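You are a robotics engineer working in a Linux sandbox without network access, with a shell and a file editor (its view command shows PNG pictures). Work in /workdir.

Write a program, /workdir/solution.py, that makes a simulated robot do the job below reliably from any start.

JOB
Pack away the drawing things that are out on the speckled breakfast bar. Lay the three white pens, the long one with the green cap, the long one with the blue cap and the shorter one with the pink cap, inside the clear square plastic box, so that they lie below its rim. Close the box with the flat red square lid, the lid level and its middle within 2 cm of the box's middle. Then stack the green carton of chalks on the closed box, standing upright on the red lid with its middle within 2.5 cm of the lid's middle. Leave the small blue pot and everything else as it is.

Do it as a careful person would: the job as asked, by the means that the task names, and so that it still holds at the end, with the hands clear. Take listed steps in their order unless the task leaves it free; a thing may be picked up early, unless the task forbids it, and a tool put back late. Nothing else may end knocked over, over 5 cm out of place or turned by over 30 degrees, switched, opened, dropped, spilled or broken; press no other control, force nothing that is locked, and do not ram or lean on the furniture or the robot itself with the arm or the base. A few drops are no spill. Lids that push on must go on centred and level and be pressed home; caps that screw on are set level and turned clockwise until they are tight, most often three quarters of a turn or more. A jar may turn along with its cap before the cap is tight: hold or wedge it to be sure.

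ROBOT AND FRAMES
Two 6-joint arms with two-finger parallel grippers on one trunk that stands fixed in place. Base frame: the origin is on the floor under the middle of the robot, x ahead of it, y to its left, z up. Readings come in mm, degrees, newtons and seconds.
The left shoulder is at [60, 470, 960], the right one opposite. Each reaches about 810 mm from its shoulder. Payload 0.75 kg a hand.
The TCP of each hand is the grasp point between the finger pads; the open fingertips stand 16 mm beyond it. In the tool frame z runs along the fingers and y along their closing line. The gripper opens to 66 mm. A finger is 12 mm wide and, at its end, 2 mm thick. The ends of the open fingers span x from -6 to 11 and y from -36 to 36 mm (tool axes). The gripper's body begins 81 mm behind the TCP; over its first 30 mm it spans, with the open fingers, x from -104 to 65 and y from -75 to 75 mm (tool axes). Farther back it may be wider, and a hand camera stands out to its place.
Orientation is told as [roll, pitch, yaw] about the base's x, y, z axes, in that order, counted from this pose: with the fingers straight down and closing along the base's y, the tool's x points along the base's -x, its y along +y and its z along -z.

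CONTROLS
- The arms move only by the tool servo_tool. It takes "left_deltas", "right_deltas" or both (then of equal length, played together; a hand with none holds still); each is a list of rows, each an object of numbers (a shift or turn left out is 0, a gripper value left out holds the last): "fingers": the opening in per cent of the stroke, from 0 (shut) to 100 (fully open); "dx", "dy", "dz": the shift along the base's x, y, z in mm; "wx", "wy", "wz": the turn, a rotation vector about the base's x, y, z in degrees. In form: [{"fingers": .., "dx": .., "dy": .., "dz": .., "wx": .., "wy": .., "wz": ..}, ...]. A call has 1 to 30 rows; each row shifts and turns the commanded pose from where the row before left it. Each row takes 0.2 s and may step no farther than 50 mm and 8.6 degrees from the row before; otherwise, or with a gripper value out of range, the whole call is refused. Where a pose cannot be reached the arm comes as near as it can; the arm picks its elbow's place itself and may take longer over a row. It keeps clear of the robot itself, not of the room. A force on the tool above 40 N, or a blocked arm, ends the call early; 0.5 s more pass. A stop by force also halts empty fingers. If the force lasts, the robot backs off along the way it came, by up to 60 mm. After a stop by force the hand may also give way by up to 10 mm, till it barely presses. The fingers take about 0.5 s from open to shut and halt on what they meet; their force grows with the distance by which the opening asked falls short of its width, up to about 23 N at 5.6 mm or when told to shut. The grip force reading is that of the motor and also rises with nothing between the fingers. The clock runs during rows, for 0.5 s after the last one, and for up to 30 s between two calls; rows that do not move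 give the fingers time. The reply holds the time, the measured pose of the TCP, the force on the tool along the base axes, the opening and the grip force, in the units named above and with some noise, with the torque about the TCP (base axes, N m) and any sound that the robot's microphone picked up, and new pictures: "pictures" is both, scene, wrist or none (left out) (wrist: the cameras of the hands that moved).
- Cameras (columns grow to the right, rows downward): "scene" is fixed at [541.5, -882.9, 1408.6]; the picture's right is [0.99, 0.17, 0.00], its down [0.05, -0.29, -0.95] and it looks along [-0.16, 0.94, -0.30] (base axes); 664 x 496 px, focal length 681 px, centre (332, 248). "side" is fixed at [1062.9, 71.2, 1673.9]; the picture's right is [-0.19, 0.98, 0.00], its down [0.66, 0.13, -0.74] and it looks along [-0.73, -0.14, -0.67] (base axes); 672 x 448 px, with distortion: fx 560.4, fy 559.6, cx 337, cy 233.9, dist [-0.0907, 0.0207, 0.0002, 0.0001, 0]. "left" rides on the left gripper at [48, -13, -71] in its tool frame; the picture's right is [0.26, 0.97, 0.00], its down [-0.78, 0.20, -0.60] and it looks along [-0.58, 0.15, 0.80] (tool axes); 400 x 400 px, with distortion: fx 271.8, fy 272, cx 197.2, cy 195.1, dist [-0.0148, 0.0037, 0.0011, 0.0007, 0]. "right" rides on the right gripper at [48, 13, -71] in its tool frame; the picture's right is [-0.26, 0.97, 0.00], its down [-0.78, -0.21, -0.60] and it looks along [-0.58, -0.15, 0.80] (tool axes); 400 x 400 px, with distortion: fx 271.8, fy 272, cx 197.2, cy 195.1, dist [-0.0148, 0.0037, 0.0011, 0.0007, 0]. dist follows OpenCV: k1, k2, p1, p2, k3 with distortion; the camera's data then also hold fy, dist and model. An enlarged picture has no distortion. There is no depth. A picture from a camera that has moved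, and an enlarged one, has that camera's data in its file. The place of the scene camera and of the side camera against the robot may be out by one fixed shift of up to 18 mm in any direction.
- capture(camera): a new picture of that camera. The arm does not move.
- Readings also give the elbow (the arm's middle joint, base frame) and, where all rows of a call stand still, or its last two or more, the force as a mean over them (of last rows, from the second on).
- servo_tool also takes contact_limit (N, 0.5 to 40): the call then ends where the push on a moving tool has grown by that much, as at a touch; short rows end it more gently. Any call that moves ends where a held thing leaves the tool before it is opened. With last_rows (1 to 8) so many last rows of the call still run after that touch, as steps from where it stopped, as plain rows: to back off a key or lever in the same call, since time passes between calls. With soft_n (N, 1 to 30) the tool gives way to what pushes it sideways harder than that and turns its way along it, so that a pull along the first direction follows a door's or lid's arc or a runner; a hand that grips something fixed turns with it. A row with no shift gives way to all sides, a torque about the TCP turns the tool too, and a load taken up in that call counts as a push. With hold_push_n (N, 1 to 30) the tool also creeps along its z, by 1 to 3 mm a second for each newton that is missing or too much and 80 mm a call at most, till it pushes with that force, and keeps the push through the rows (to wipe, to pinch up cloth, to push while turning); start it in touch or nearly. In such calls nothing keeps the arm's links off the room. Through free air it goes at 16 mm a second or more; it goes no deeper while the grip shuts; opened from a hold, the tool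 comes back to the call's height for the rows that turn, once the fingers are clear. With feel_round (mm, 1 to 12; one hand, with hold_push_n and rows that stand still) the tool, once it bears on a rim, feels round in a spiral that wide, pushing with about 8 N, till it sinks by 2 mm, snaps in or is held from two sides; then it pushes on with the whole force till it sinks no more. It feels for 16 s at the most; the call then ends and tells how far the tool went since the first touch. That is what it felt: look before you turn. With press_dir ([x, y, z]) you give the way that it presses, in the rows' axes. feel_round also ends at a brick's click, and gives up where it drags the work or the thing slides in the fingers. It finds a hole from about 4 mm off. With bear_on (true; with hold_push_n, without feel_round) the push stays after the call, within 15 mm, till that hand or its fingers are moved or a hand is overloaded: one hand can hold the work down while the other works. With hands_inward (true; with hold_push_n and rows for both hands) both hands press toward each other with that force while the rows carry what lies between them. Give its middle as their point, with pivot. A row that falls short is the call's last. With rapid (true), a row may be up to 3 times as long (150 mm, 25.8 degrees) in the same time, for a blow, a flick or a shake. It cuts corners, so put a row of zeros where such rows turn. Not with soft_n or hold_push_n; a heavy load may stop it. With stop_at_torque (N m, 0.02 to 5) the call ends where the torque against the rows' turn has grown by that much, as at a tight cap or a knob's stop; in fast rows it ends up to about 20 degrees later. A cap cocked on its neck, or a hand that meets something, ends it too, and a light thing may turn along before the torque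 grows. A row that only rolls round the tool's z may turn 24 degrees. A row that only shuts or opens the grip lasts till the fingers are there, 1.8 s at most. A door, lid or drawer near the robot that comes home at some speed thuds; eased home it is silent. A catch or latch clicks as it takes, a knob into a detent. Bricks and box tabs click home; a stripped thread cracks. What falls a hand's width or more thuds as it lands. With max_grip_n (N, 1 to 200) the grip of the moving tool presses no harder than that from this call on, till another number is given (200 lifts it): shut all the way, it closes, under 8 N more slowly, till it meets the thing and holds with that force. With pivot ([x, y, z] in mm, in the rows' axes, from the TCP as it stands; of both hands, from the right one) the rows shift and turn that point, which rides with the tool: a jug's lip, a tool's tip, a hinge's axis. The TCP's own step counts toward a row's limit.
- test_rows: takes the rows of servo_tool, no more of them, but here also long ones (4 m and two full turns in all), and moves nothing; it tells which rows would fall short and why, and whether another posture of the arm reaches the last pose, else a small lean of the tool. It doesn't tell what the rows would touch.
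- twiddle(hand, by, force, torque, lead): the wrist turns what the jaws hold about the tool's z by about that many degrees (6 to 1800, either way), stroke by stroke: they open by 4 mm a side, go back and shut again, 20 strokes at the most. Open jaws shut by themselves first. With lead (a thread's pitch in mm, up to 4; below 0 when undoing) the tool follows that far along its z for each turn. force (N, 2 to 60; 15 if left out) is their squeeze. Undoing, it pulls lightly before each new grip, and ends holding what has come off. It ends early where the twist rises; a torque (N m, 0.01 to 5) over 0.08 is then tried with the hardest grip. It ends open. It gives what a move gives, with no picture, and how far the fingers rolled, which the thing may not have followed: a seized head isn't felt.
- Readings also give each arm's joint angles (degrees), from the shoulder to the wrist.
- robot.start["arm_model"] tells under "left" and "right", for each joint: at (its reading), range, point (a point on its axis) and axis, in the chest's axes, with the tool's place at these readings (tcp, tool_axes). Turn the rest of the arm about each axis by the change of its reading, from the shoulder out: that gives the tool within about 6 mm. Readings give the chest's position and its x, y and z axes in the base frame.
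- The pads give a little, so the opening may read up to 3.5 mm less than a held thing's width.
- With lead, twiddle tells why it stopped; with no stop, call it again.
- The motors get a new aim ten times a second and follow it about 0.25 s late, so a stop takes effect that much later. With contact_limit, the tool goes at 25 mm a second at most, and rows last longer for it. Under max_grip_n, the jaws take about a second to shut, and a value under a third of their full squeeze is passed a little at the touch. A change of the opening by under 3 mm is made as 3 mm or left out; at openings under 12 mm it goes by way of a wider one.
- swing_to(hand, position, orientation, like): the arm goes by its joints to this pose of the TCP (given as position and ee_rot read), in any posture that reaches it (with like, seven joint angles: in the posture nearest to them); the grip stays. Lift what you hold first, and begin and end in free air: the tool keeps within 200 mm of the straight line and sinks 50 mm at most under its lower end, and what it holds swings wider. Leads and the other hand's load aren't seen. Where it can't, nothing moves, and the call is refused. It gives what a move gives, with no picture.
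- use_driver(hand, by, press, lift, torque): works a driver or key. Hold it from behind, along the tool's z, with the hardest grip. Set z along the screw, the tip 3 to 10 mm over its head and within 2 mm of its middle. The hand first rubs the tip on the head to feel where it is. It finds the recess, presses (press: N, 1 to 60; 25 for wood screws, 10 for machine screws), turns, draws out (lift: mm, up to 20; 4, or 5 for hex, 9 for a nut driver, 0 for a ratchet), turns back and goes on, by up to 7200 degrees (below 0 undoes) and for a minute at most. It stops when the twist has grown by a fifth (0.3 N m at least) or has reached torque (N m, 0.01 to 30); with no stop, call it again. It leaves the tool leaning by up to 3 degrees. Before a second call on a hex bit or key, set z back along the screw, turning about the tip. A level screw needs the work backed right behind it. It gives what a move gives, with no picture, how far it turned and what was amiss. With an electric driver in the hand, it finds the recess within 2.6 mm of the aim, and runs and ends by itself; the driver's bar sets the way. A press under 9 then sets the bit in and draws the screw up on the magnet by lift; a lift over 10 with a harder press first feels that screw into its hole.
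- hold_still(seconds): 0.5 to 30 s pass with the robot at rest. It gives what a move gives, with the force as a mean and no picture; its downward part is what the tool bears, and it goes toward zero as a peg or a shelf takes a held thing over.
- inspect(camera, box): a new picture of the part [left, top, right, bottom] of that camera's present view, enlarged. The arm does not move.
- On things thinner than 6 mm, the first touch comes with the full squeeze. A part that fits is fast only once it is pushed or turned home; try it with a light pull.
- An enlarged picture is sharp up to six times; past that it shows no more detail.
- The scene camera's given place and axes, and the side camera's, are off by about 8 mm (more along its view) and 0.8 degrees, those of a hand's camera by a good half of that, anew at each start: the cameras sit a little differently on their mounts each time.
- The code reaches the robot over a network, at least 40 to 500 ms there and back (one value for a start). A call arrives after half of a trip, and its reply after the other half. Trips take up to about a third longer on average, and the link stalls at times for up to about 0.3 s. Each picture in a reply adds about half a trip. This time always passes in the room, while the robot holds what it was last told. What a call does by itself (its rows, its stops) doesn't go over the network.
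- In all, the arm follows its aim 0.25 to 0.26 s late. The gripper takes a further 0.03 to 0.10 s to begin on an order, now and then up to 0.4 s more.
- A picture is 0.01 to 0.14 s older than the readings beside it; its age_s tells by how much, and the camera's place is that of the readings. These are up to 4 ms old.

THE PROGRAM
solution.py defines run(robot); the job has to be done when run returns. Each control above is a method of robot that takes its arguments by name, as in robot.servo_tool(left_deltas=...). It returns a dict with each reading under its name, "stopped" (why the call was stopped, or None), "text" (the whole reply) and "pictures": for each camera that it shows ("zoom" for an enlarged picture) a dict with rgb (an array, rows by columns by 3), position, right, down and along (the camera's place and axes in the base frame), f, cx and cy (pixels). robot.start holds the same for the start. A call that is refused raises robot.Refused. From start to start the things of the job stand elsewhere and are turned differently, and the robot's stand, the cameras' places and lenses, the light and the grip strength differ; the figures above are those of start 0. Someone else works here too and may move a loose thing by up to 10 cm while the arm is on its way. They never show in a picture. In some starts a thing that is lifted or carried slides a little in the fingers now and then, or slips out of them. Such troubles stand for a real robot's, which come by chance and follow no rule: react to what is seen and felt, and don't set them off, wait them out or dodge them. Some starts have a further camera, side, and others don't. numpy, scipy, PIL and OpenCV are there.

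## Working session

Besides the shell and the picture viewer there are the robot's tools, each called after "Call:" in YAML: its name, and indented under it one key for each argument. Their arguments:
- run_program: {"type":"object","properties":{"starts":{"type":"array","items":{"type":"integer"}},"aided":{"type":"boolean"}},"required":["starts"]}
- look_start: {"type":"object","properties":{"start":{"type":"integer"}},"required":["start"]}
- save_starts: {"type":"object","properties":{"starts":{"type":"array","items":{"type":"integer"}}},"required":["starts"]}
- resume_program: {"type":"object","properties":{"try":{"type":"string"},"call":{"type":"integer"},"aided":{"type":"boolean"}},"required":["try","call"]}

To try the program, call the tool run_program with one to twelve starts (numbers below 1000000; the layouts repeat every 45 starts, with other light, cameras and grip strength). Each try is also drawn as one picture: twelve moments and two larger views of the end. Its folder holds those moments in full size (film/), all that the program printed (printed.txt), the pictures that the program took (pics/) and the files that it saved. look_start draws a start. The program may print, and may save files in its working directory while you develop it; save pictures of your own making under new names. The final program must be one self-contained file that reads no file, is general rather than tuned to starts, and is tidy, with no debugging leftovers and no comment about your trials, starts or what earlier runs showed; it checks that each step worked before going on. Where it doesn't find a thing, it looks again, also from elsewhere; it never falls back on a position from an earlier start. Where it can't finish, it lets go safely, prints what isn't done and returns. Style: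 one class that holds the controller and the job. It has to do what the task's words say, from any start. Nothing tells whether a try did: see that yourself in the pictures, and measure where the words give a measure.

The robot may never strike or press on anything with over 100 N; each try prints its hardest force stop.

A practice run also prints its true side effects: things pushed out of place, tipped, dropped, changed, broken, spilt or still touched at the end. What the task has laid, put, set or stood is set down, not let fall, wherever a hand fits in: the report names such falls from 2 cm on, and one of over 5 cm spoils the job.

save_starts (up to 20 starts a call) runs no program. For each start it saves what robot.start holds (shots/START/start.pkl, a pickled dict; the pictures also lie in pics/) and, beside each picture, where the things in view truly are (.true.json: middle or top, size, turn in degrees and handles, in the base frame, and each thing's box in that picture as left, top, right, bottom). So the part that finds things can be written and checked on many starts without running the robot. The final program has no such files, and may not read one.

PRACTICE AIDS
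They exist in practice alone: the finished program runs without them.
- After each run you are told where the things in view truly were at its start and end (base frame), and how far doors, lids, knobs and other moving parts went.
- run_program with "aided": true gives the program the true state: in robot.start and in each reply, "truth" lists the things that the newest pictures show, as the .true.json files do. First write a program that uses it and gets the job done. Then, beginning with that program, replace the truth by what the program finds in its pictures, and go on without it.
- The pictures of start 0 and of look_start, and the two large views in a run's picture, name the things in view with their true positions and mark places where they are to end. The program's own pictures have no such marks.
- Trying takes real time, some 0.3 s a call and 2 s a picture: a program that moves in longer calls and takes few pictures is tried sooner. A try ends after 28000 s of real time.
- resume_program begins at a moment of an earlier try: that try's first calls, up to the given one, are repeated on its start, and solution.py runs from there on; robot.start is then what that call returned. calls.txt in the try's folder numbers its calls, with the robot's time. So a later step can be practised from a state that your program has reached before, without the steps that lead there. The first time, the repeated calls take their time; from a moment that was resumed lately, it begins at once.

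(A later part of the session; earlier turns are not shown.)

```bash
cd /workdir; cat build.sh; cat j_fault.py; cat j_all.py; wc -l src/*.py solution.py; ls runs | tail -20
```

```text
#!/bin/bash
# usage: build.sh [jobfile]   (with a job file, dev.py is appended too)
cd /workdir; cat src/*.py > main.py; cp main.py solution.py
if [ -n "$1" ]; then cat dev.py $1 >> solution.py; fi
python3 -m py_compile solution.py
import os
FAULTS={
 2:{'green':('slide',0,25),'pink':('slide',0,-35)},
 7:{'blue':('slide',10,-20),'lid':('slide',5,20)},
 10:{'pink':('slide',8,15),'carton':('slide',5,15)},
 9:{'lid':('drop',160)},
}
def job(d):
    s=int(os.getcwd().split('start')[-1]) if 'start' in os.getcwd() else int(os.environ.get('S',0)); F=dict(FAULTS.get(s,{})); way={}; late={}
    oversee=d.oversee
    def my_oversee(hand,*a):
        l=d.held[hand]
        if l.name in late: l.pose=late.pop(l.name)@l.pose; d.note('FAULT belief swung',l.name)
        return oversee(hand,*a)
    d.oversee=my_oversee
    send,take=d.send,d.take
    def my_send(hand,poses,**o):
        load=d.held[hand]
        if load and F.get(load.name,[0])[0]=='drop':
            P=np.array([d.command[hand],*poses])[:,:3,3]; L=way.get(load.name,0)+np.cumsum(np.linalg.norm(np.diff(P,axis=0),axis=1)); way[load.name]=L[-1]
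            if L[-1]>F[load.name][1]:
                n=int(np.argmax(L>F[load.name][1]))+1; F.pop(load.name); send(hand,poses[:n],**o); d.note('FAULT drop',load.name)
                d.call('servo_tool',**{hand+'_deltas':[{'fingers':100. if load.name!='green' else 50.},{'dx':0.},{'dx':0.}]})
                d.call('servo_tool',**{hand+'_deltas':[{'dz':0. if load.name in PENS else 0.}]})
                d.command[hand],d.slack[hand]=d.read_pose(hand),np.zeros(6); load.widths=(99,99)
                return False
        return send(hand,poses,**o)
    def my_take(plan,*a,**k):
        n=plan.load.name
        h=take(plan,*a,**k)
        if F.get(n,[0])[0]=='slide':
            _,sh,an=F.pop(n); d.note('FAULT slide',n); t=pose([3+sh*(n in PENS),0,9+sh*(n not in PENS)],about(1,an))@pose([-3,0,-9]); late[n]=t
        if n in PENS and F.get('box',[0])[0]=='move': shift('box')
        return h
    def shift(n):
        _,x,y=F.pop(n); d.note('FAULT move',n)
        for m in ([n,'pot'] if n=='lid' else [n]): d.things[m]=moved(d.things[m],[x,y,0])
    def planner(f,fixed):
        def g(*a):
            n=fixed or a[0]
            if F.get(n,[0])[0]=='move': shift(n)
            return f(*a)
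        return g
    d.send,d.take=my_send,my_take
    d.plan_pen,d.plan_lid,d.plan_carton=planner(d.plan_pen,None),planner(d.plan_lid,'lid'),planner(d.plan_carton,'carton')
    d.run()
def job(d): d.run()
   188 src/a_head.py
   365 src/b_kin.py
   293 src/c_map.py
   411 src/d_find.py
   317 src/e_job.py
   134 src/f_lid.py
   126 src/g_carton.py
     3 src/z_tail.py
  1934 solution.py
  3771 total
015_start28
015_start49
016_start45
016_start50
016_start51
016_start56
016_start57
016_start60
017_start91
017_start92
017_start93
017_start97
017_start98
017_start99
018_start15
018_start17
018_start22
018_start5
018_start6
018_start9
```

```bash
cd /workdir; cat src/a_head.py src/b_kin.py
```

```text
"""Pack three pens into a clear box, close it with its lid and stand a carton on top.

The arms' readings are off by degrees, so every hand picture is placed against a map of the
bar's speckles. That calibrates the arms and gives the places of all things in one frame, in
which the bar's top lies at z = BAR. Lengths are in mm, angles in degrees, poses 4 x 4 matrices.
"""
from collections import Counter
from contextlib import suppress
from types import SimpleNamespace as Record

import cv2
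import numpy as np
from scipy.linalg import block_diag
from scipy.spatial.transform import Rotation

HANDS = ("left", "right")
MIRROR = {"left": -1.0, "right": 1.0}
OTHER = {"left": "right", "right": "left"}
UP = np.array([0.0, 0.0, 1.0])
ROUNDS, RETRIES = 50, 4

# The arms: links, working ranges, and the degrees by which friction and weight (per N m) hold a joint back.
TOOL_DOWN = np.diag([-1.0, 1.0, -1.0])
TOOL_IN_FLANGE = np.array([[0.0, 0.0, 1.0], [0.0, 1.0, 0.0], [-1.0, 0.0, 0.0]])
UPPER_ARM, ELBOW_OFFSET, FOREARM, WRIST = 300.0, 59.55, 300.0, 199.7
JOINT_LOW = np.array([-160.0, -70.0, 24.0, -168.0, 14.0, -168.0])
JOINT_HIGH = np.array([160.0, 64.0, 166.0, 168.0, 120.0, 168.0])
JOINT_COST = np.array([1.0, 1.0, 0.8, 0.5, 0.6, 0.35])
REST = np.array([25.0, -38.0, 102.0, 0.0, 105.0, 0.0])
FRICTION = np.array([0.17, 0.5, 0.4, 0.1, 0.22, 0.2])
FRICTION_PER_TORQUE = np.array([0.0, 0.085, 0.0, 0.0, 0.0, 0.0])
SAG = np.array([0.0, 0.21, 0.1, 0.7, 0.5, 0.0])
STROKE, TIP, FINGER_MIDDLE = 66.0, 16.0, 3.0

# The bar, its map (one cell a mm), and the part of it that the hands can work on.
BAR = 910.0
MAP_ORIGIN, MAP_SHAPE, PATCH = np.array([150.0, -700.0]), (800, 1300), 13
WORK_MIDDLE, WORK_REACH = np.array([520.0, 0.0]), np.array([280.0, 470.0])

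# The things. A pen has a length, a width and its cap's length; the lid is a plate with a plug under it.
PENS = {"green": (135.0, 13.0, 38.0), "blue": (135.0, 13.0, 38.0), "pink": (96.0, 14.0, 27.0)}
BOX, BOX_HEIGHT, BOX_WALL, BOX_CORNER, BOX_TAPER = 150.0, 70.0, 3.0, 11.5, 3.5
LID, PLATE, PLUG_DEPTH = 156.0, 7.5, 5.5
POT, POT_HEIGHT = 100.0, 50.0
CARTON = np.array([88.0, 39.0, 180.0])
THINGS = ("lid", "carton", "box", *PENS)
HALVES = {"box": np.array([BOX, BOX, BOX_HEIGHT]) / 2, "lid": np.array([LID, LID, PLATE + PLUG_DEPTH]) / 2,
          "pot": np.array([POT, POT, POT_HEIGHT]) / 2, "carton": CARTON / 2,
          **{name: np.array([length, width, width]) / 2 for name, (length, width, _) in PENS.items()}}

# How deep the lid is pinched, how it slopes with its plug on the rim, and the carton's squeeze in N.
LID_BITE, LID_SLOPE, CARTON_GRIP = 22.0, 2.4, 12.0

# How a fitted thing may shift and turn, and by how many pixels (mean, spread) a colour spills over its outline.
LEVEL, LOOSE = np.diag([1, 1, 0.001, 0.001, 0.001, 0.7]), np.diag([1, 1, 0.7, 0.6, 0.6, 0.7])
IN_GRIP = np.diag([10.0, 1.5, 10.0, 2.0, 8.0, 1.5])
SWELL = {"red": (-0.4, 0.2), "white": (0.6, 0.6)}


class Trouble(Exception):
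    """A step cannot go on as it was planned."""


SETBACKS = (Trouble, ValueError, cv2.error)


def called(name):
    return f"the {name} pen" if name in PENS else f"the {name}"


def about(axis, angle):
    """Rotations about a coordinate axis (0, 1 or 2) by any array of angles."""
    a = np.radians(np.asarray(angle, float))
    i, j = (axis + 1) % 3, (axis + 2) % 3
    m = np.zeros(a.shape + (3, 3))
    m[..., axis, axis] = 1.0
    m[..., i, i] = m[..., j, j] = np.cos(a)
    m[..., j, i] = np.sin(a)
    m[..., i, j] = -np.sin(a)
    return m


def turn(vector):
    """Rotation matrices from rotation vectors."""
    flat = Rotation.from_rotvec(np.radians(vector).reshape(-1, 3)).as_matrix()
    return flat.reshape(np.shape(vector) + (3,))


def turn_of(matrix):
    """Rotation vectors from rotation matrices."""
    flat = Rotation.from_matrix(matrix.reshape(-1, 3, 3)).as_rotvec(degrees=True)
    return flat.reshape(matrix.shape[:-1])


def pose(position=(0.0, 0.0, 0.0), rotation=np.eye(3)):
    position, rotation = np.asarray(position, float), np.asarray(rotation, float)
    t = np.zeros(np.broadcast_shapes(position.shape[:-1], rotation.shape[:-2]) + (4, 4))
    t[..., :3, :3], t[..., :3, 3], t[..., 3, 3] = rotation, position, 1.0
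    return t


def moved(t, shift, spin=None):
    """The pose shifted, and turned about its own origin, along the base's axes."""
    rotation = t[..., :3, :3] if spin is None else turn(spin) @ t[..., :3, :3]
    return pose(t[..., :3, 3] + shift, rotation)


def offset(a, b):
    """The shift and the turn that take pose a to pose b, as six numbers."""
    spin = turn_of(b[..., :3, :3] @ np.swapaxes(a[..., :3, :3], -1, -2))
    return np.concatenate([b[..., :3, 3] - a[..., :3, 3], spin], -1)


def carry(t, points):
    """Points given in the frame of t, in the frame that t is given in."""
    return points @ np.swapaxes(t[..., :3, :3], -1, -2) + t[..., None, :3, 3]


def grid(*axes):
    """Every combination of the given values, one a row."""
    return np.stack(np.meshgrid(*axes, indexing="ij"), -1).reshape(-1, len(axes)).astype(float)


def unit(v):
    return v / np.linalg.norm(v, axis=-1, keepdims=True)


def heading(angle):
    return about(2, angle)[..., 0]


def yaw_of(t):
    return np.degrees(np.arctan2(t[..., 1, 0], t[..., 0, 0]))


def levelled(t, height):
    return pose([t[0, 3], t[1, 3], height], about(2, yaw_of(t)))


def wrap(angle, period):
    return (angle + period / 2) % period - period / 2


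def ramp(value, low, high):
    return np.clip((value - low) / (high - low), 0, 1)


def corners(half):
    return grid(*([-h, h] for h in half))


def blur(image, sigma):
    return cv2.GaussianBlur(image, (0, 0), sigma)


def shrink(mask, size):
    return cv2.erode(mask.astype(np.uint8), np.ones((size, size), np.uint8)) > 0


class Packer:
    """The controller of both arms and the job."""

    def __init__(self, robot):
        self.robot = robot
        self.reading = dict(robot.start)
        self.random = np.random.default_rng(1)
        self.shoulder, self.command, self.given_mount = {}, {}, {}
        for hand in HANDS:
            joint = robot.start["arm_model"][hand]["point"][1]
            self.shoulder[hand] = np.add(robot.start["chest position"], joint)
            self.command[hand] = self.read_pose(hand)
            self.given_mount[hand] = np.linalg.inv(self.command[hand]) @ self.camera_pose(
                robot.start["pictures"][hand])
        self.arm_error = {hand: np.zeros(21) for hand in HANDS}
        self.slack = {hand: np.zeros(6) for hand in HANDS}
        self.drift, self.held = dict.fromkeys(HANDS), dict.fromkeys(HANDS)
        self.tint = dict.fromkeys(HANDS, (0.06, -0.21))
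        self.bar_shift = 0.0
        self.edge = 250.0
        self.map = None
        self.things = {}
        self.packed, self.lost = set(), set()
        self.alarms = Counter()
        self.looked_from = {hand: [] for hand in HANDS}
        self.way_out = dict.fromkeys(HANDS)
        self.box_pushed = np.zeros(3)
        self.fences, self.been = {}, []

    # ------------------------------------------------------------------ kinematics

    def chain(self, hand, q):
        """The tool's pose as read, and a point on and the axis of every joint."""
        q, m = np.asarray(q, float), MIRROR[hand]
        waist = about(2, m * q[..., 0])
        upper = waist @ about(1, q[..., 1])
        fore = upper @ about(1, q[..., 2] - 90)
        bent = fore @ about(0, m * q[..., 3]) @ about(1, q[..., 4])
        flange = bent @ about(0, m * q[..., 5])
        elbow = self.shoulder[hand] + upper @ [ELBOW_OFFSET, 0, UPPER_ARM]
        wrist = elbow + FOREARM * fore[..., 0]
        shoulder = np.broadcast_to(self.shoulder[hand], elbow.shape)
        points = np.stack([shoulder, shoulder, elbow, wrist, wrist, wrist], -2)
        axes = np.stack([m * waist[..., 2], upper[..., 1], fore[..., 1], m * fore[..., 0],
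                         bent[..., 1], m * flange[..., 0]], -2)
        return pose(wrist + WRIST * flange[..., 0], flange @ TOOL_IN_FLANGE), points, axes

    def inverse(self, hand, t):
        """Joint angles with the wrist bent forward; out of reach, the elbow comes out below 0."""
        m, upper = MIRROR[hand], np.hypot(UPPER_ARM, ELBOW_OFFSET)
        w = t[..., :3, 3] - WRIST * t[..., :3, 2] - self.shoulder[hand]
        far = np.linalg.norm(w, axis=-1)
        azimuth = np.degrees(np.arctan2(w[..., 1], w[..., 0]))
        rise = np.degrees(np.arcsin(w[..., 2] / far))
        above, below = (np.degrees(np.arccos(np.clip((a * a + far * far - b * b) / (2 * a * far), -1, 1)))
                        for a, b in ((upper, FOREARM), (FOREARM, upper)))
        shoulder = np.degrees(np.arctan2(UPPER_ARM, ELBOW_OFFSET)) - rise - above
        elbow = 90 - shoulder - rise + below
        fore = about(2, azimuth) @ about(1, shoulder + elbow - 90)
        r = np.swapaxes(fore, -1, -2) @ t[..., :3, :3] @ TOOL_IN_FLANGE.T
        wrist = np.degrees([np.arctan2(r[..., 1, 0], -r[..., 2, 0]), np.arccos(np.clip(r[..., 0, 0], -1, 1)),
                            np.arctan2(r[..., 0, 1], r[..., 0, 2])])
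        elbow = np.where(far < upper + FOREARM, elbow, -1.0)
        return np.stack([m * azimuth, shoulder, elbow, m * wrist[0], wrist[1], m * wrist[2]], -1)

    def weight_torque(self, hand, q):
        """The torque in N m that the arm's own weight puts on each joint."""
        t, points, axes = self.chain(hand, q)
        elbow, wrist = points[..., 2, :], points[..., 3, :]
        links = ((0.3 * points[..., 0, :] + 0.7 * elbow, 0.8, 2), ((elbow + wrist) / 2, 0.75, 3),
                 (wrist + 80 * t[..., :3, 2] - 10 * t[..., :3, 0], 0.75, 6))
        torque = np.zeros(np.shape(q))
        for centre, mass, n in links:
            moment = np.cross(centre[..., None, :] - points[..., :n, :], -9.81e-3 * mass * UP)
            torque[..., :n] += np.sum(moment * axes[..., :n, :], -1)
        return torque

    def joint_error(self, hand, q, error):
        """How far the joints truly are from their readings: an offset, and bending under weight."""
        return error[:6] + error[6:12] * self.weight_torque(hand, q)

    def mount(self, hand, error=None):
        """The pose of the hand's camera in the tool's frame."""
        error = self.arm_error[hand] if error is None else error
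        return moved(self.given_mount[hand], error[15:18], error[18:21])

    def model_tool(self, hand, q, error):
        """The tool's pose for these errors of the arm: of its joints (12), its foot (3) and its camera (6)."""
        t = self.chain(hand, q + self.joint_error(hand, q, error))[0]
        return moved(t, error[12:15] + self.bar_shift * UP)

    def local_drift(self, hand, q):
        """What the hand's last picture added to the arm model; it fades away from there."""
        if self.drift[hand] is None:
            return np.zeros(np.shape(q))
        at, drift = self.drift[hand]
        return drift * np.exp(-np.sum(((q - at) * JOINT_COST / 45) ** 2, -1))[..., None]

    def tool_at(self, hand, q):
        """Where the fingers truly are at these joint readings."""
        drift = self.local_drift(hand, q)
        return moved(self.model_tool(hand, q, self.arm_error[hand]), drift[..., :3], drift[..., 3:])

    def joints_for(self, hand, tool):
        """The joint readings at which the fingers truly are at this pose."""
        error = self.arm_error[hand]
        q = self.inverse(hand, tool) - error[:6]
        for _ in range(2):
            drift = self.local_drift(hand, q)
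            bare = moved(tool, -drift[..., :3] - error[12:15] - self.bar_shift * UP, -drift[..., 3:])
            q = self.inverse(hand, bare) - self.joint_error(hand, q, error)
        return q

    @staticmethod
    def leeway(q):
        """Degrees left to the nearest end of the joints' working ranges."""
        return np.minimum(q - JOINT_LOW, JOINT_HIGH - q).min(-1)

    def read_pose(self, hand):
        rotation = Rotation.from_euler("xyz", self.reading[hand + "_ee_rot"], degrees=True).as_matrix()
        return pose(self.reading[hand + "_position"], rotation @ TOOL_DOWN)

    def joints(self, hand):
        """The six joint readings, refined from the tool's reading, which is told more finely."""
        coarse = np.delete(np.array(self.reading[hand + "_joint angles"], float), 2)
        fine = self.inverse(hand, self.read_pose(hand))
        return fine if np.abs(fine - coarse).max() < 0.6 else coarse

    def tool(self, hand):
        return self.tool_at(hand, self.joints(hand))

    def gap(self, hand):
        return float(self.reading[hand + "_finger_gap"])

    # ------------------------------------------------------------------ clearance

    @staticmethod
    def finger_points(gap, side, depths):
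        """Points round one finger at these depths (0 is its tip, 1 its widest part)."""
        s, across, outer = grid(depths, [0, 0.5, 1], [0, 1]).T
        x = (-2 - (26 - 8 * outer) * s) * (1 - across) + (8 + (23 - 8 * outer) * s) * across
        return np.c_[x, side * (gap / 2 + 7 * s + outer * (2 + 23 * s)), TIP - 71 * s]

    def hand_points(self, hand, gap):
        """Balls (x, y, z, radius) in the tool's frame that cover the hand."""
        fingers = np.vstack([self.finger_points(gap, side, np.linspace(0, 1, 13)) for side in (-1, 1)])
        parts = [(fingers, (TIP - fingers[:, 2]) / 70),
                 (grid([-22, 0, 22], [-gap / 2 - 30, gap / 2 + 30], [-68]), 2),
                 (grid([-15, 15], np.linspace(-68, 68, 11), [-88, -99]), 8),
                 (np.array([[53, 14 * MIRROR[hand], -76], [35, 14 * MIRROR[hand], -82]]), 16),
                 (grid([-90, -65], [-11, 11], [-103, -122]), 18),
                 (grid([-35, 0], [0], [-125, -160]), 36)]
        return np.vstack([np.c_[points, np.broadcast_to(radius, len(points))] for points, radius in parts])

    def arm_blocks(self, hand):
        """Name -> pose and half sizes of blocks that cover an arm as it stands."""
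        tool, (_, points, axes) = self.tool(hand), self.chain(hand, self.joints(hand))
        parts = {"fingertips": ([3, 0, 0], [14, self.gap(hand) / 2 + 13, 16]),
                 "fingers": ([3, 0, -48], [28, self.gap(hand) / 2 + 30, 32]),
                 "rail": ([0, 0, -93], [22, 76, 13]), "palm": ([-18, 0, -102], [88, 32, 40]),
                 "wrist": ([0, 0, -185], [42, 42, 55])}
        blocks = {name: (tool @ pose(middle), np.array(half)) for name, (middle, half) in parts.items()}
        for name, a, b, size in (("upper arm", points[0], points[2], 60), ("forearm", points[2], points[3], 42)):
            frame = np.c_[unit(b - a), axes[2], np.cross(unit(b - a), axes[2])]
            blocks[name] = (pose((a + b) / 2, frame), np.array([UPPER_ARM / 2 + 35, size, size]))
        return blocks

    def thing_blocks(self, skip=()):
        """Name -> pose and half sizes of the known things; a held one is where its hand is."""
        for hand, load in self.held.items():
            if load:
                self.things[load.name] = self.tool(hand) @ load.pose
        return {name: (t, HALVES[name]) for name, t in self.things.items() if name not in skip}

    @staticmethod
    def block_distance(points, t, half, rounding=0.0):
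        """The signed distance from a block, whose upright edges may be rounded."""
        d = np.abs((points - t[:3, 3]) @ t[:3, :3]) - half
        x, y, z = d[..., 0] + rounding, d[..., 1] + rounding, d[..., 2]
        side = np.hypot(np.maximum(x, 0), np.maximum(y, 0)) + np.minimum(np.maximum(x, y), 0) - rounding
        return np.hypot(np.maximum(side, 0), np.maximum(z, 0)) + np.minimum(np.maximum(side, z), 0)

    def box_distance(self, points, inside):
        """The distance from the box taken as solid or, for what goes inside, as a well."""
        t, half = self.things["box"], HALVES["box"]
        outer = self.block_distance(points, t, half, BOX_CORNER)
        if not inside:
            return outer
        shaft = -self.block_distance(points, t, half + [-BOX_WALL, -BOX_WALL, 1000], BOX_CORNER - BOX_WALL)
        above = points[..., 2] - t[2, 3] - half[2]
        shaft += BOX_TAPER * np.minimum(above, 0) / BOX_HEIGHT
        return np.where(above > 0, np.maximum(outer, np.hypot(np.maximum(shaft, 0), above)), shaft)

    @staticmethod
    def rod_distance(points, a, b):
        along, rel = (b - a)[..., None, :], points - a[..., None, :]
        s = np.clip(np.sum(rel * along, -1) / np.sum(along * along, -1), 0, 1)
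        return np.linalg.norm(rel - s[..., None] * along, axis=-1)

    def clearance(self, hand, q, gap=None, skip=(), low=False, inside=False, load=None, alone=False):
        """The least distance of the arm and its load from everything else, per row of joints.

        With low, the fingertips and the load may come down to the bar; with inside, into the box.
        With alone, the other arm is left out.
        """
        q = np.atleast_2d(q)
        if len(q) == 0:
            return np.zeros(0)
        if len(q) > 400:
            return np.concatenate([self.clearance(hand, part, gap, skip, low, inside, load, alone)
                                   for part in np.array_split(q, len(q) // 400 + 1)])
        tool, joints = self.tool_at(hand, q), self.chain(hand, q)[1]
        balls = self.hand_points(hand, self.gap(hand) if gap is None else gap)
        may_be_low = balls[:, 2] > -25
        load = load or self.held[hand]
        if load:
            points = carry(load.pose, grid(*(np.linspace(-h, h, 2 + int(h / 10)) for h in HALVES[load.name])))
            balls = np.vstack([balls, np.c_[points, np.zeros(len(points))]])
            may_be_low, skip = np.r_[may_be_low, np.ones(len(points), bool)], (*skip, load.name)
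        own = carry(tool, balls[:, :3])
        shoulder, elbow, wrist = joints[:, 0], joints[:, 2], joints[:, 3]
        to_self = np.minimum(self.rod_distance(own, shoulder - 90 * UP, shoulder - 60 * UP) - 85,
                             self.rod_distance(own, shoulder, elbow) - 45)
        to_forearm = self.rod_distance(own, elbow, 0.3 * elbow + 0.7 * wrist) - 22
        least = (np.minimum(to_self, 3 * to_forearm - 2 * balls[:, 3]) - balls[:, 3]).min(-1)
        s = np.linspace(0, 1, 7)[:, None]
        links = [elbow[:, None] * (1 - s) + end[:, None] * s for end in (wrist, (shoulder + elbow) / 2)]
        points = np.concatenate([own] + links, 1)
        radius = np.r_[balls[:, 3], np.full(2 * len(s), 42.0)]
        blocks = {"bar": (pose([self.edge + 600, 0, BAR - 300]), [600, 1500, 300]),
                  "stand": (pose([-40, 0, 735]), [190, 650, 100]), "mast": (pose([-195, 0, 1200]), [45, 45, 400]),
                  **self.fences, **self.thing_blocks(skip), **({} if alone else self.arm_blocks(OTHER[hand]))}
        for name, (t, half) in blocks.items():
            d = (self.box_distance(points, inside) if name == "box" else self.block_distance(points, t, half)) - radius
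            if name == "bar" and low:
                d[:, :len(balls)] += 30 * may_be_low
            least = np.minimum(least, d.min(-1))
        return least

    # ------------------------------------------------------------------ motion

    def call(self, control, **arguments):
        try:
            reply = getattr(self.robot, control)(**arguments)
        except self.robot.Refused as refusal:
            raise Trouble(f"{control} was refused: {refusal}") from refusal
        self.reading.update(reply)
        return reply

    def send(self, hand, poses, **options):
        """Command a list of poses, one a row; False where the arm stopped or fell short."""
        for first in range(0, len(poses), 30):
            part = np.array([self.command[hand], *poses[first:first + 30]])
            rows = [dict(zip(("dx", "dy", "dz", "wx", "wy", "wz"), map(float, step)))
                    for step in offset(part[:-1], part[1:])]
            reply = self.call("servo_tool", **{hand + "_deltas": rows}, **options)
            self.command[hand] = part[-1]
            if reply["stopped"] or "out of reach" in reply["text"]:
                self.command[hand], self.slack[hand] = self.read_pose(hand), np.zeros(6)
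                return False
        return True

    def follow(self, hand, path, step=30.0):
        """Go through joint readings, leading each joint by what its friction holds back."""
        path = np.vstack([self.joints(hand), path])
        fine = np.vstack([np.linspace(a, b, 8, endpoint=False) for a, b in zip(path, path[1:])] + [path[-1]])
        tools = self.chain(hand, fine)[0]
        moves = offset(tools[:-1], tools[1:])
        effort = np.maximum.reduce([np.linalg.norm(moves[:, :3], axis=1) / step,
                                    np.linalg.norm(moves[:, 3:], axis=1) / min(6.5, step / 3.5),
                                    np.abs(np.diff(fine, axis=0)).max(1) / 7]) + 1e-9
        total = np.r_[0, np.cumsum(effort)]
        rows = int(np.ceil(total[-1]))
        ease = [0.4, 0.7] if rows > 3 else []
        marks = np.cumsum([0, *ease, *np.ones(rows - len(ease) // 2), *ease[::-1]])
        qs = np.stack([np.interp(marks * total[-1] / marks[-1], total, joint) for joint in fine.T], -1)
        slack = [self.slack[hand]]
        for change in np.diff(qs, axis=0):
            slack.append(np.clip(slack[-1] + change / 0.15, -1, 1))
        torque = self.weight_torque(hand, qs)
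        lag = SAG * torque - np.array(slack) * (FRICTION + FRICTION_PER_TORQUE * np.abs(torque))
        aims, last = self.chain(hand, qs - lag)[0], self.command[hand]
        aims = pose(aims[:, :3, 3] + last[:3, 3] - aims[0, :3, 3], aims[:, :3, :3] @ aims[0, :3, :3].T @ last[:3, :3])
        poses = []
        for t in aims[1:]:
            move = offset(last, t)
            n = int(max(np.linalg.norm(move[:3]) / 48, np.linalg.norm(move[3:]) / 8.3)) + 1
            poses += [moved(last, move[:3] * k / n, move[3:] * k / n) for k in range(1, n + 1)]
            last = t
        self.slack[hand] = slack[-1]
        if not self.send(hand, poses + [last]):
            self.check_hold()
            raise Trouble(f"the {hand} arm was stopped on its way")

    def settle(self, hand, tool, within, tries):
        """Trim the joints till the fingers are at this pose or get no nearer; returns the distance left."""
        before = np.inf
        for attempt in range(tries + 1):
            miss = offset(self.tool(hand), tool)
            left = max(np.linalg.norm(miss[:3]), 1.3 * np.linalg.norm(miss[3:]))
            if left < within * (1 + 0.15 * attempt) or attempt == tries or left > max(0.8 * before, 3):
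                return left
            before = left
            self.follow(hand, self.joints_for(hand, tool), step=10)

    def line(self, hand, start, end, spacing=12.0):
        """Joint readings along a straight move of the tool."""
        move = offset(start, end)
        n = int(max(np.linalg.norm(move[:3]), 3 * np.linalg.norm(move[3:])) / spacing) + 1
        s = np.linspace(0, 1, n + 1)[1:, None]
        return self.joints_for(hand, moved(start, s * move[:3], s * move[3:]))

    def slide(self, hand, tool, step=15.0):
        """Move the tool straight to a pose."""
        path = self.line(hand, self.tool(hand), tool)
        jumps = np.abs(np.diff(np.vstack([self.joints(hand), path]), axis=0))
        if self.leeway(path).min() < -5 or jumps.max() > 40:
            raise Trouble(f"the {hand} arm cannot move straight to there")
        self.follow(hand, path, step)

    def route(self, hand, goal, margin, straight):
        """Joint readings along a free way, or None; with straight, the tool moves in straight lines."""
        start = self.joints(hand)
        ends = np.minimum(self.clearance(hand, [start, goal]), margin)
        tips = self.tool_at(hand, np.array([start, goal]))

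        def path_through(stops):
            path = [start[None]]
            for a, b in zip(stops, stops[1:]):
                if straight:
                    q = self.line(hand, *self.tool_at(hand, np.array([a, b])))
                    if self.leeway(q).min() < -3 or np.abs(np.diff(np.vstack([a, q, b]), axis=0)).max() > 25:
                        return None
                else:
                    q = np.linspace(a, b, int(np.abs((b - a) * JOINT_COST).max() / 2) + 2)[1:]
                away = np.linalg.norm(self.tool_at(hand, q)[:, None, :3, 3] - tips[:, :3, 3], axis=-1)
                if np.any(self.clearance(hand, q) < np.minimum(margin, (ends - 2 + 0.12 * away).min(-1))):
                    return None
                path.append(q)
            return np.vstack(path)[1:]

        path = path_through([start, goal])
        if path is not None:
            return path
        shifts = self.random.uniform([-130, -60, 0], [20, 60, 190], (180, 1, 3))
        shifts *= self.random.uniform(0.2, 1, (180, 1, 1))
        shifts[:60, :, :2] *= 0.15
        share = self.random.uniform(0, 0.4, (180, 2, 1)) * [[1], [-1]] + [[0], [1]]
        share[::3] = [[0], [1]]
        base, move = (start + share * (goal - start)).reshape(-1, 6), share.reshape(-1, 1) * offset(*tips)
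        tools = moved(tips[0], move[:, :3], move[:, 3:]) if straight else self.tool_at(hand, base)
        vias = self.joints_for(hand, moved(tools, np.repeat(shifts, 2, 1).reshape(-1, 3)))
        vias = np.clip(vias, np.minimum(JOINT_LOW + 2, base), np.maximum(JOINT_HIGH - 2, base)).reshape(-1, 2, 6)
        if not straight:
            vias = np.concatenate([vias, [[(1 - a) * start + a * REST, (1 - b) * goal + b * REST]
                                          for a, b in grid([0.3, 0.6, 1], [0.3, 0.6, 1])]])
        vias = vias[self.clearance(hand, vias.reshape(-1, 6)).reshape(-1, 2).min(-1) > 0.8 * margin]
        ways = sorted((np.array([start, *via, goal]) for via in vias),
                      key=lambda way: np.linalg.norm(np.diff(way, axis=0) * JOINT_COST, axis=1).sum())
        return next((path for path in map(path_through, ways) if path is not None), None)

    def withdraw(self, hand):
        """Take a hand that is among things back out the way it was meant to leave."""
        tool, self.way_out[hand] = self.way_out[hand], None
        if tool is not None:
            self.slide(hand, tool, 12)

    def travel(self, hand, goal):
        """Go to these joint readings round everything; a load is carried slowly, and level if it can be."""
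        self.withdraw(hand)
        loaded = self.held[hand] is not None
        for straight, margin in [(True, 18), (True, 10)] * loaded + [(False, 22), (False, 11)]:
            path = self.route(hand, goal, margin, straight)
            if path is not None:
                return self.follow(hand, path, 20.0 if loaded else 35.0)
        raise Trouble(f"the {hand} arm has no free way")

    def stop_by(self, hand, tool):
        """Travel to a pose if the arm has room there; says whether it did."""
        q = self.joints_for(hand, tool)
        free = self.leeway(q) > 0 and self.clearance(hand, q)[0] > 20
        if free:
            self.travel(hand, q)
        return free

    def rest(self, hand):
        if np.abs(self.joints(hand) - REST).max() > 6:
            self.travel(hand, REST)

    def set_gap(self, hand, gap, force=200.0):
        if abs(self.gap(hand) - gap) > 1:
            rows = [{"fingers": float(np.clip(100 * gap / STROKE, 0, 100))}, {"dx": 0.0}]
            self.call("servo_tool", **{hand + "_deltas": rows}, max_grip_n=force)
```

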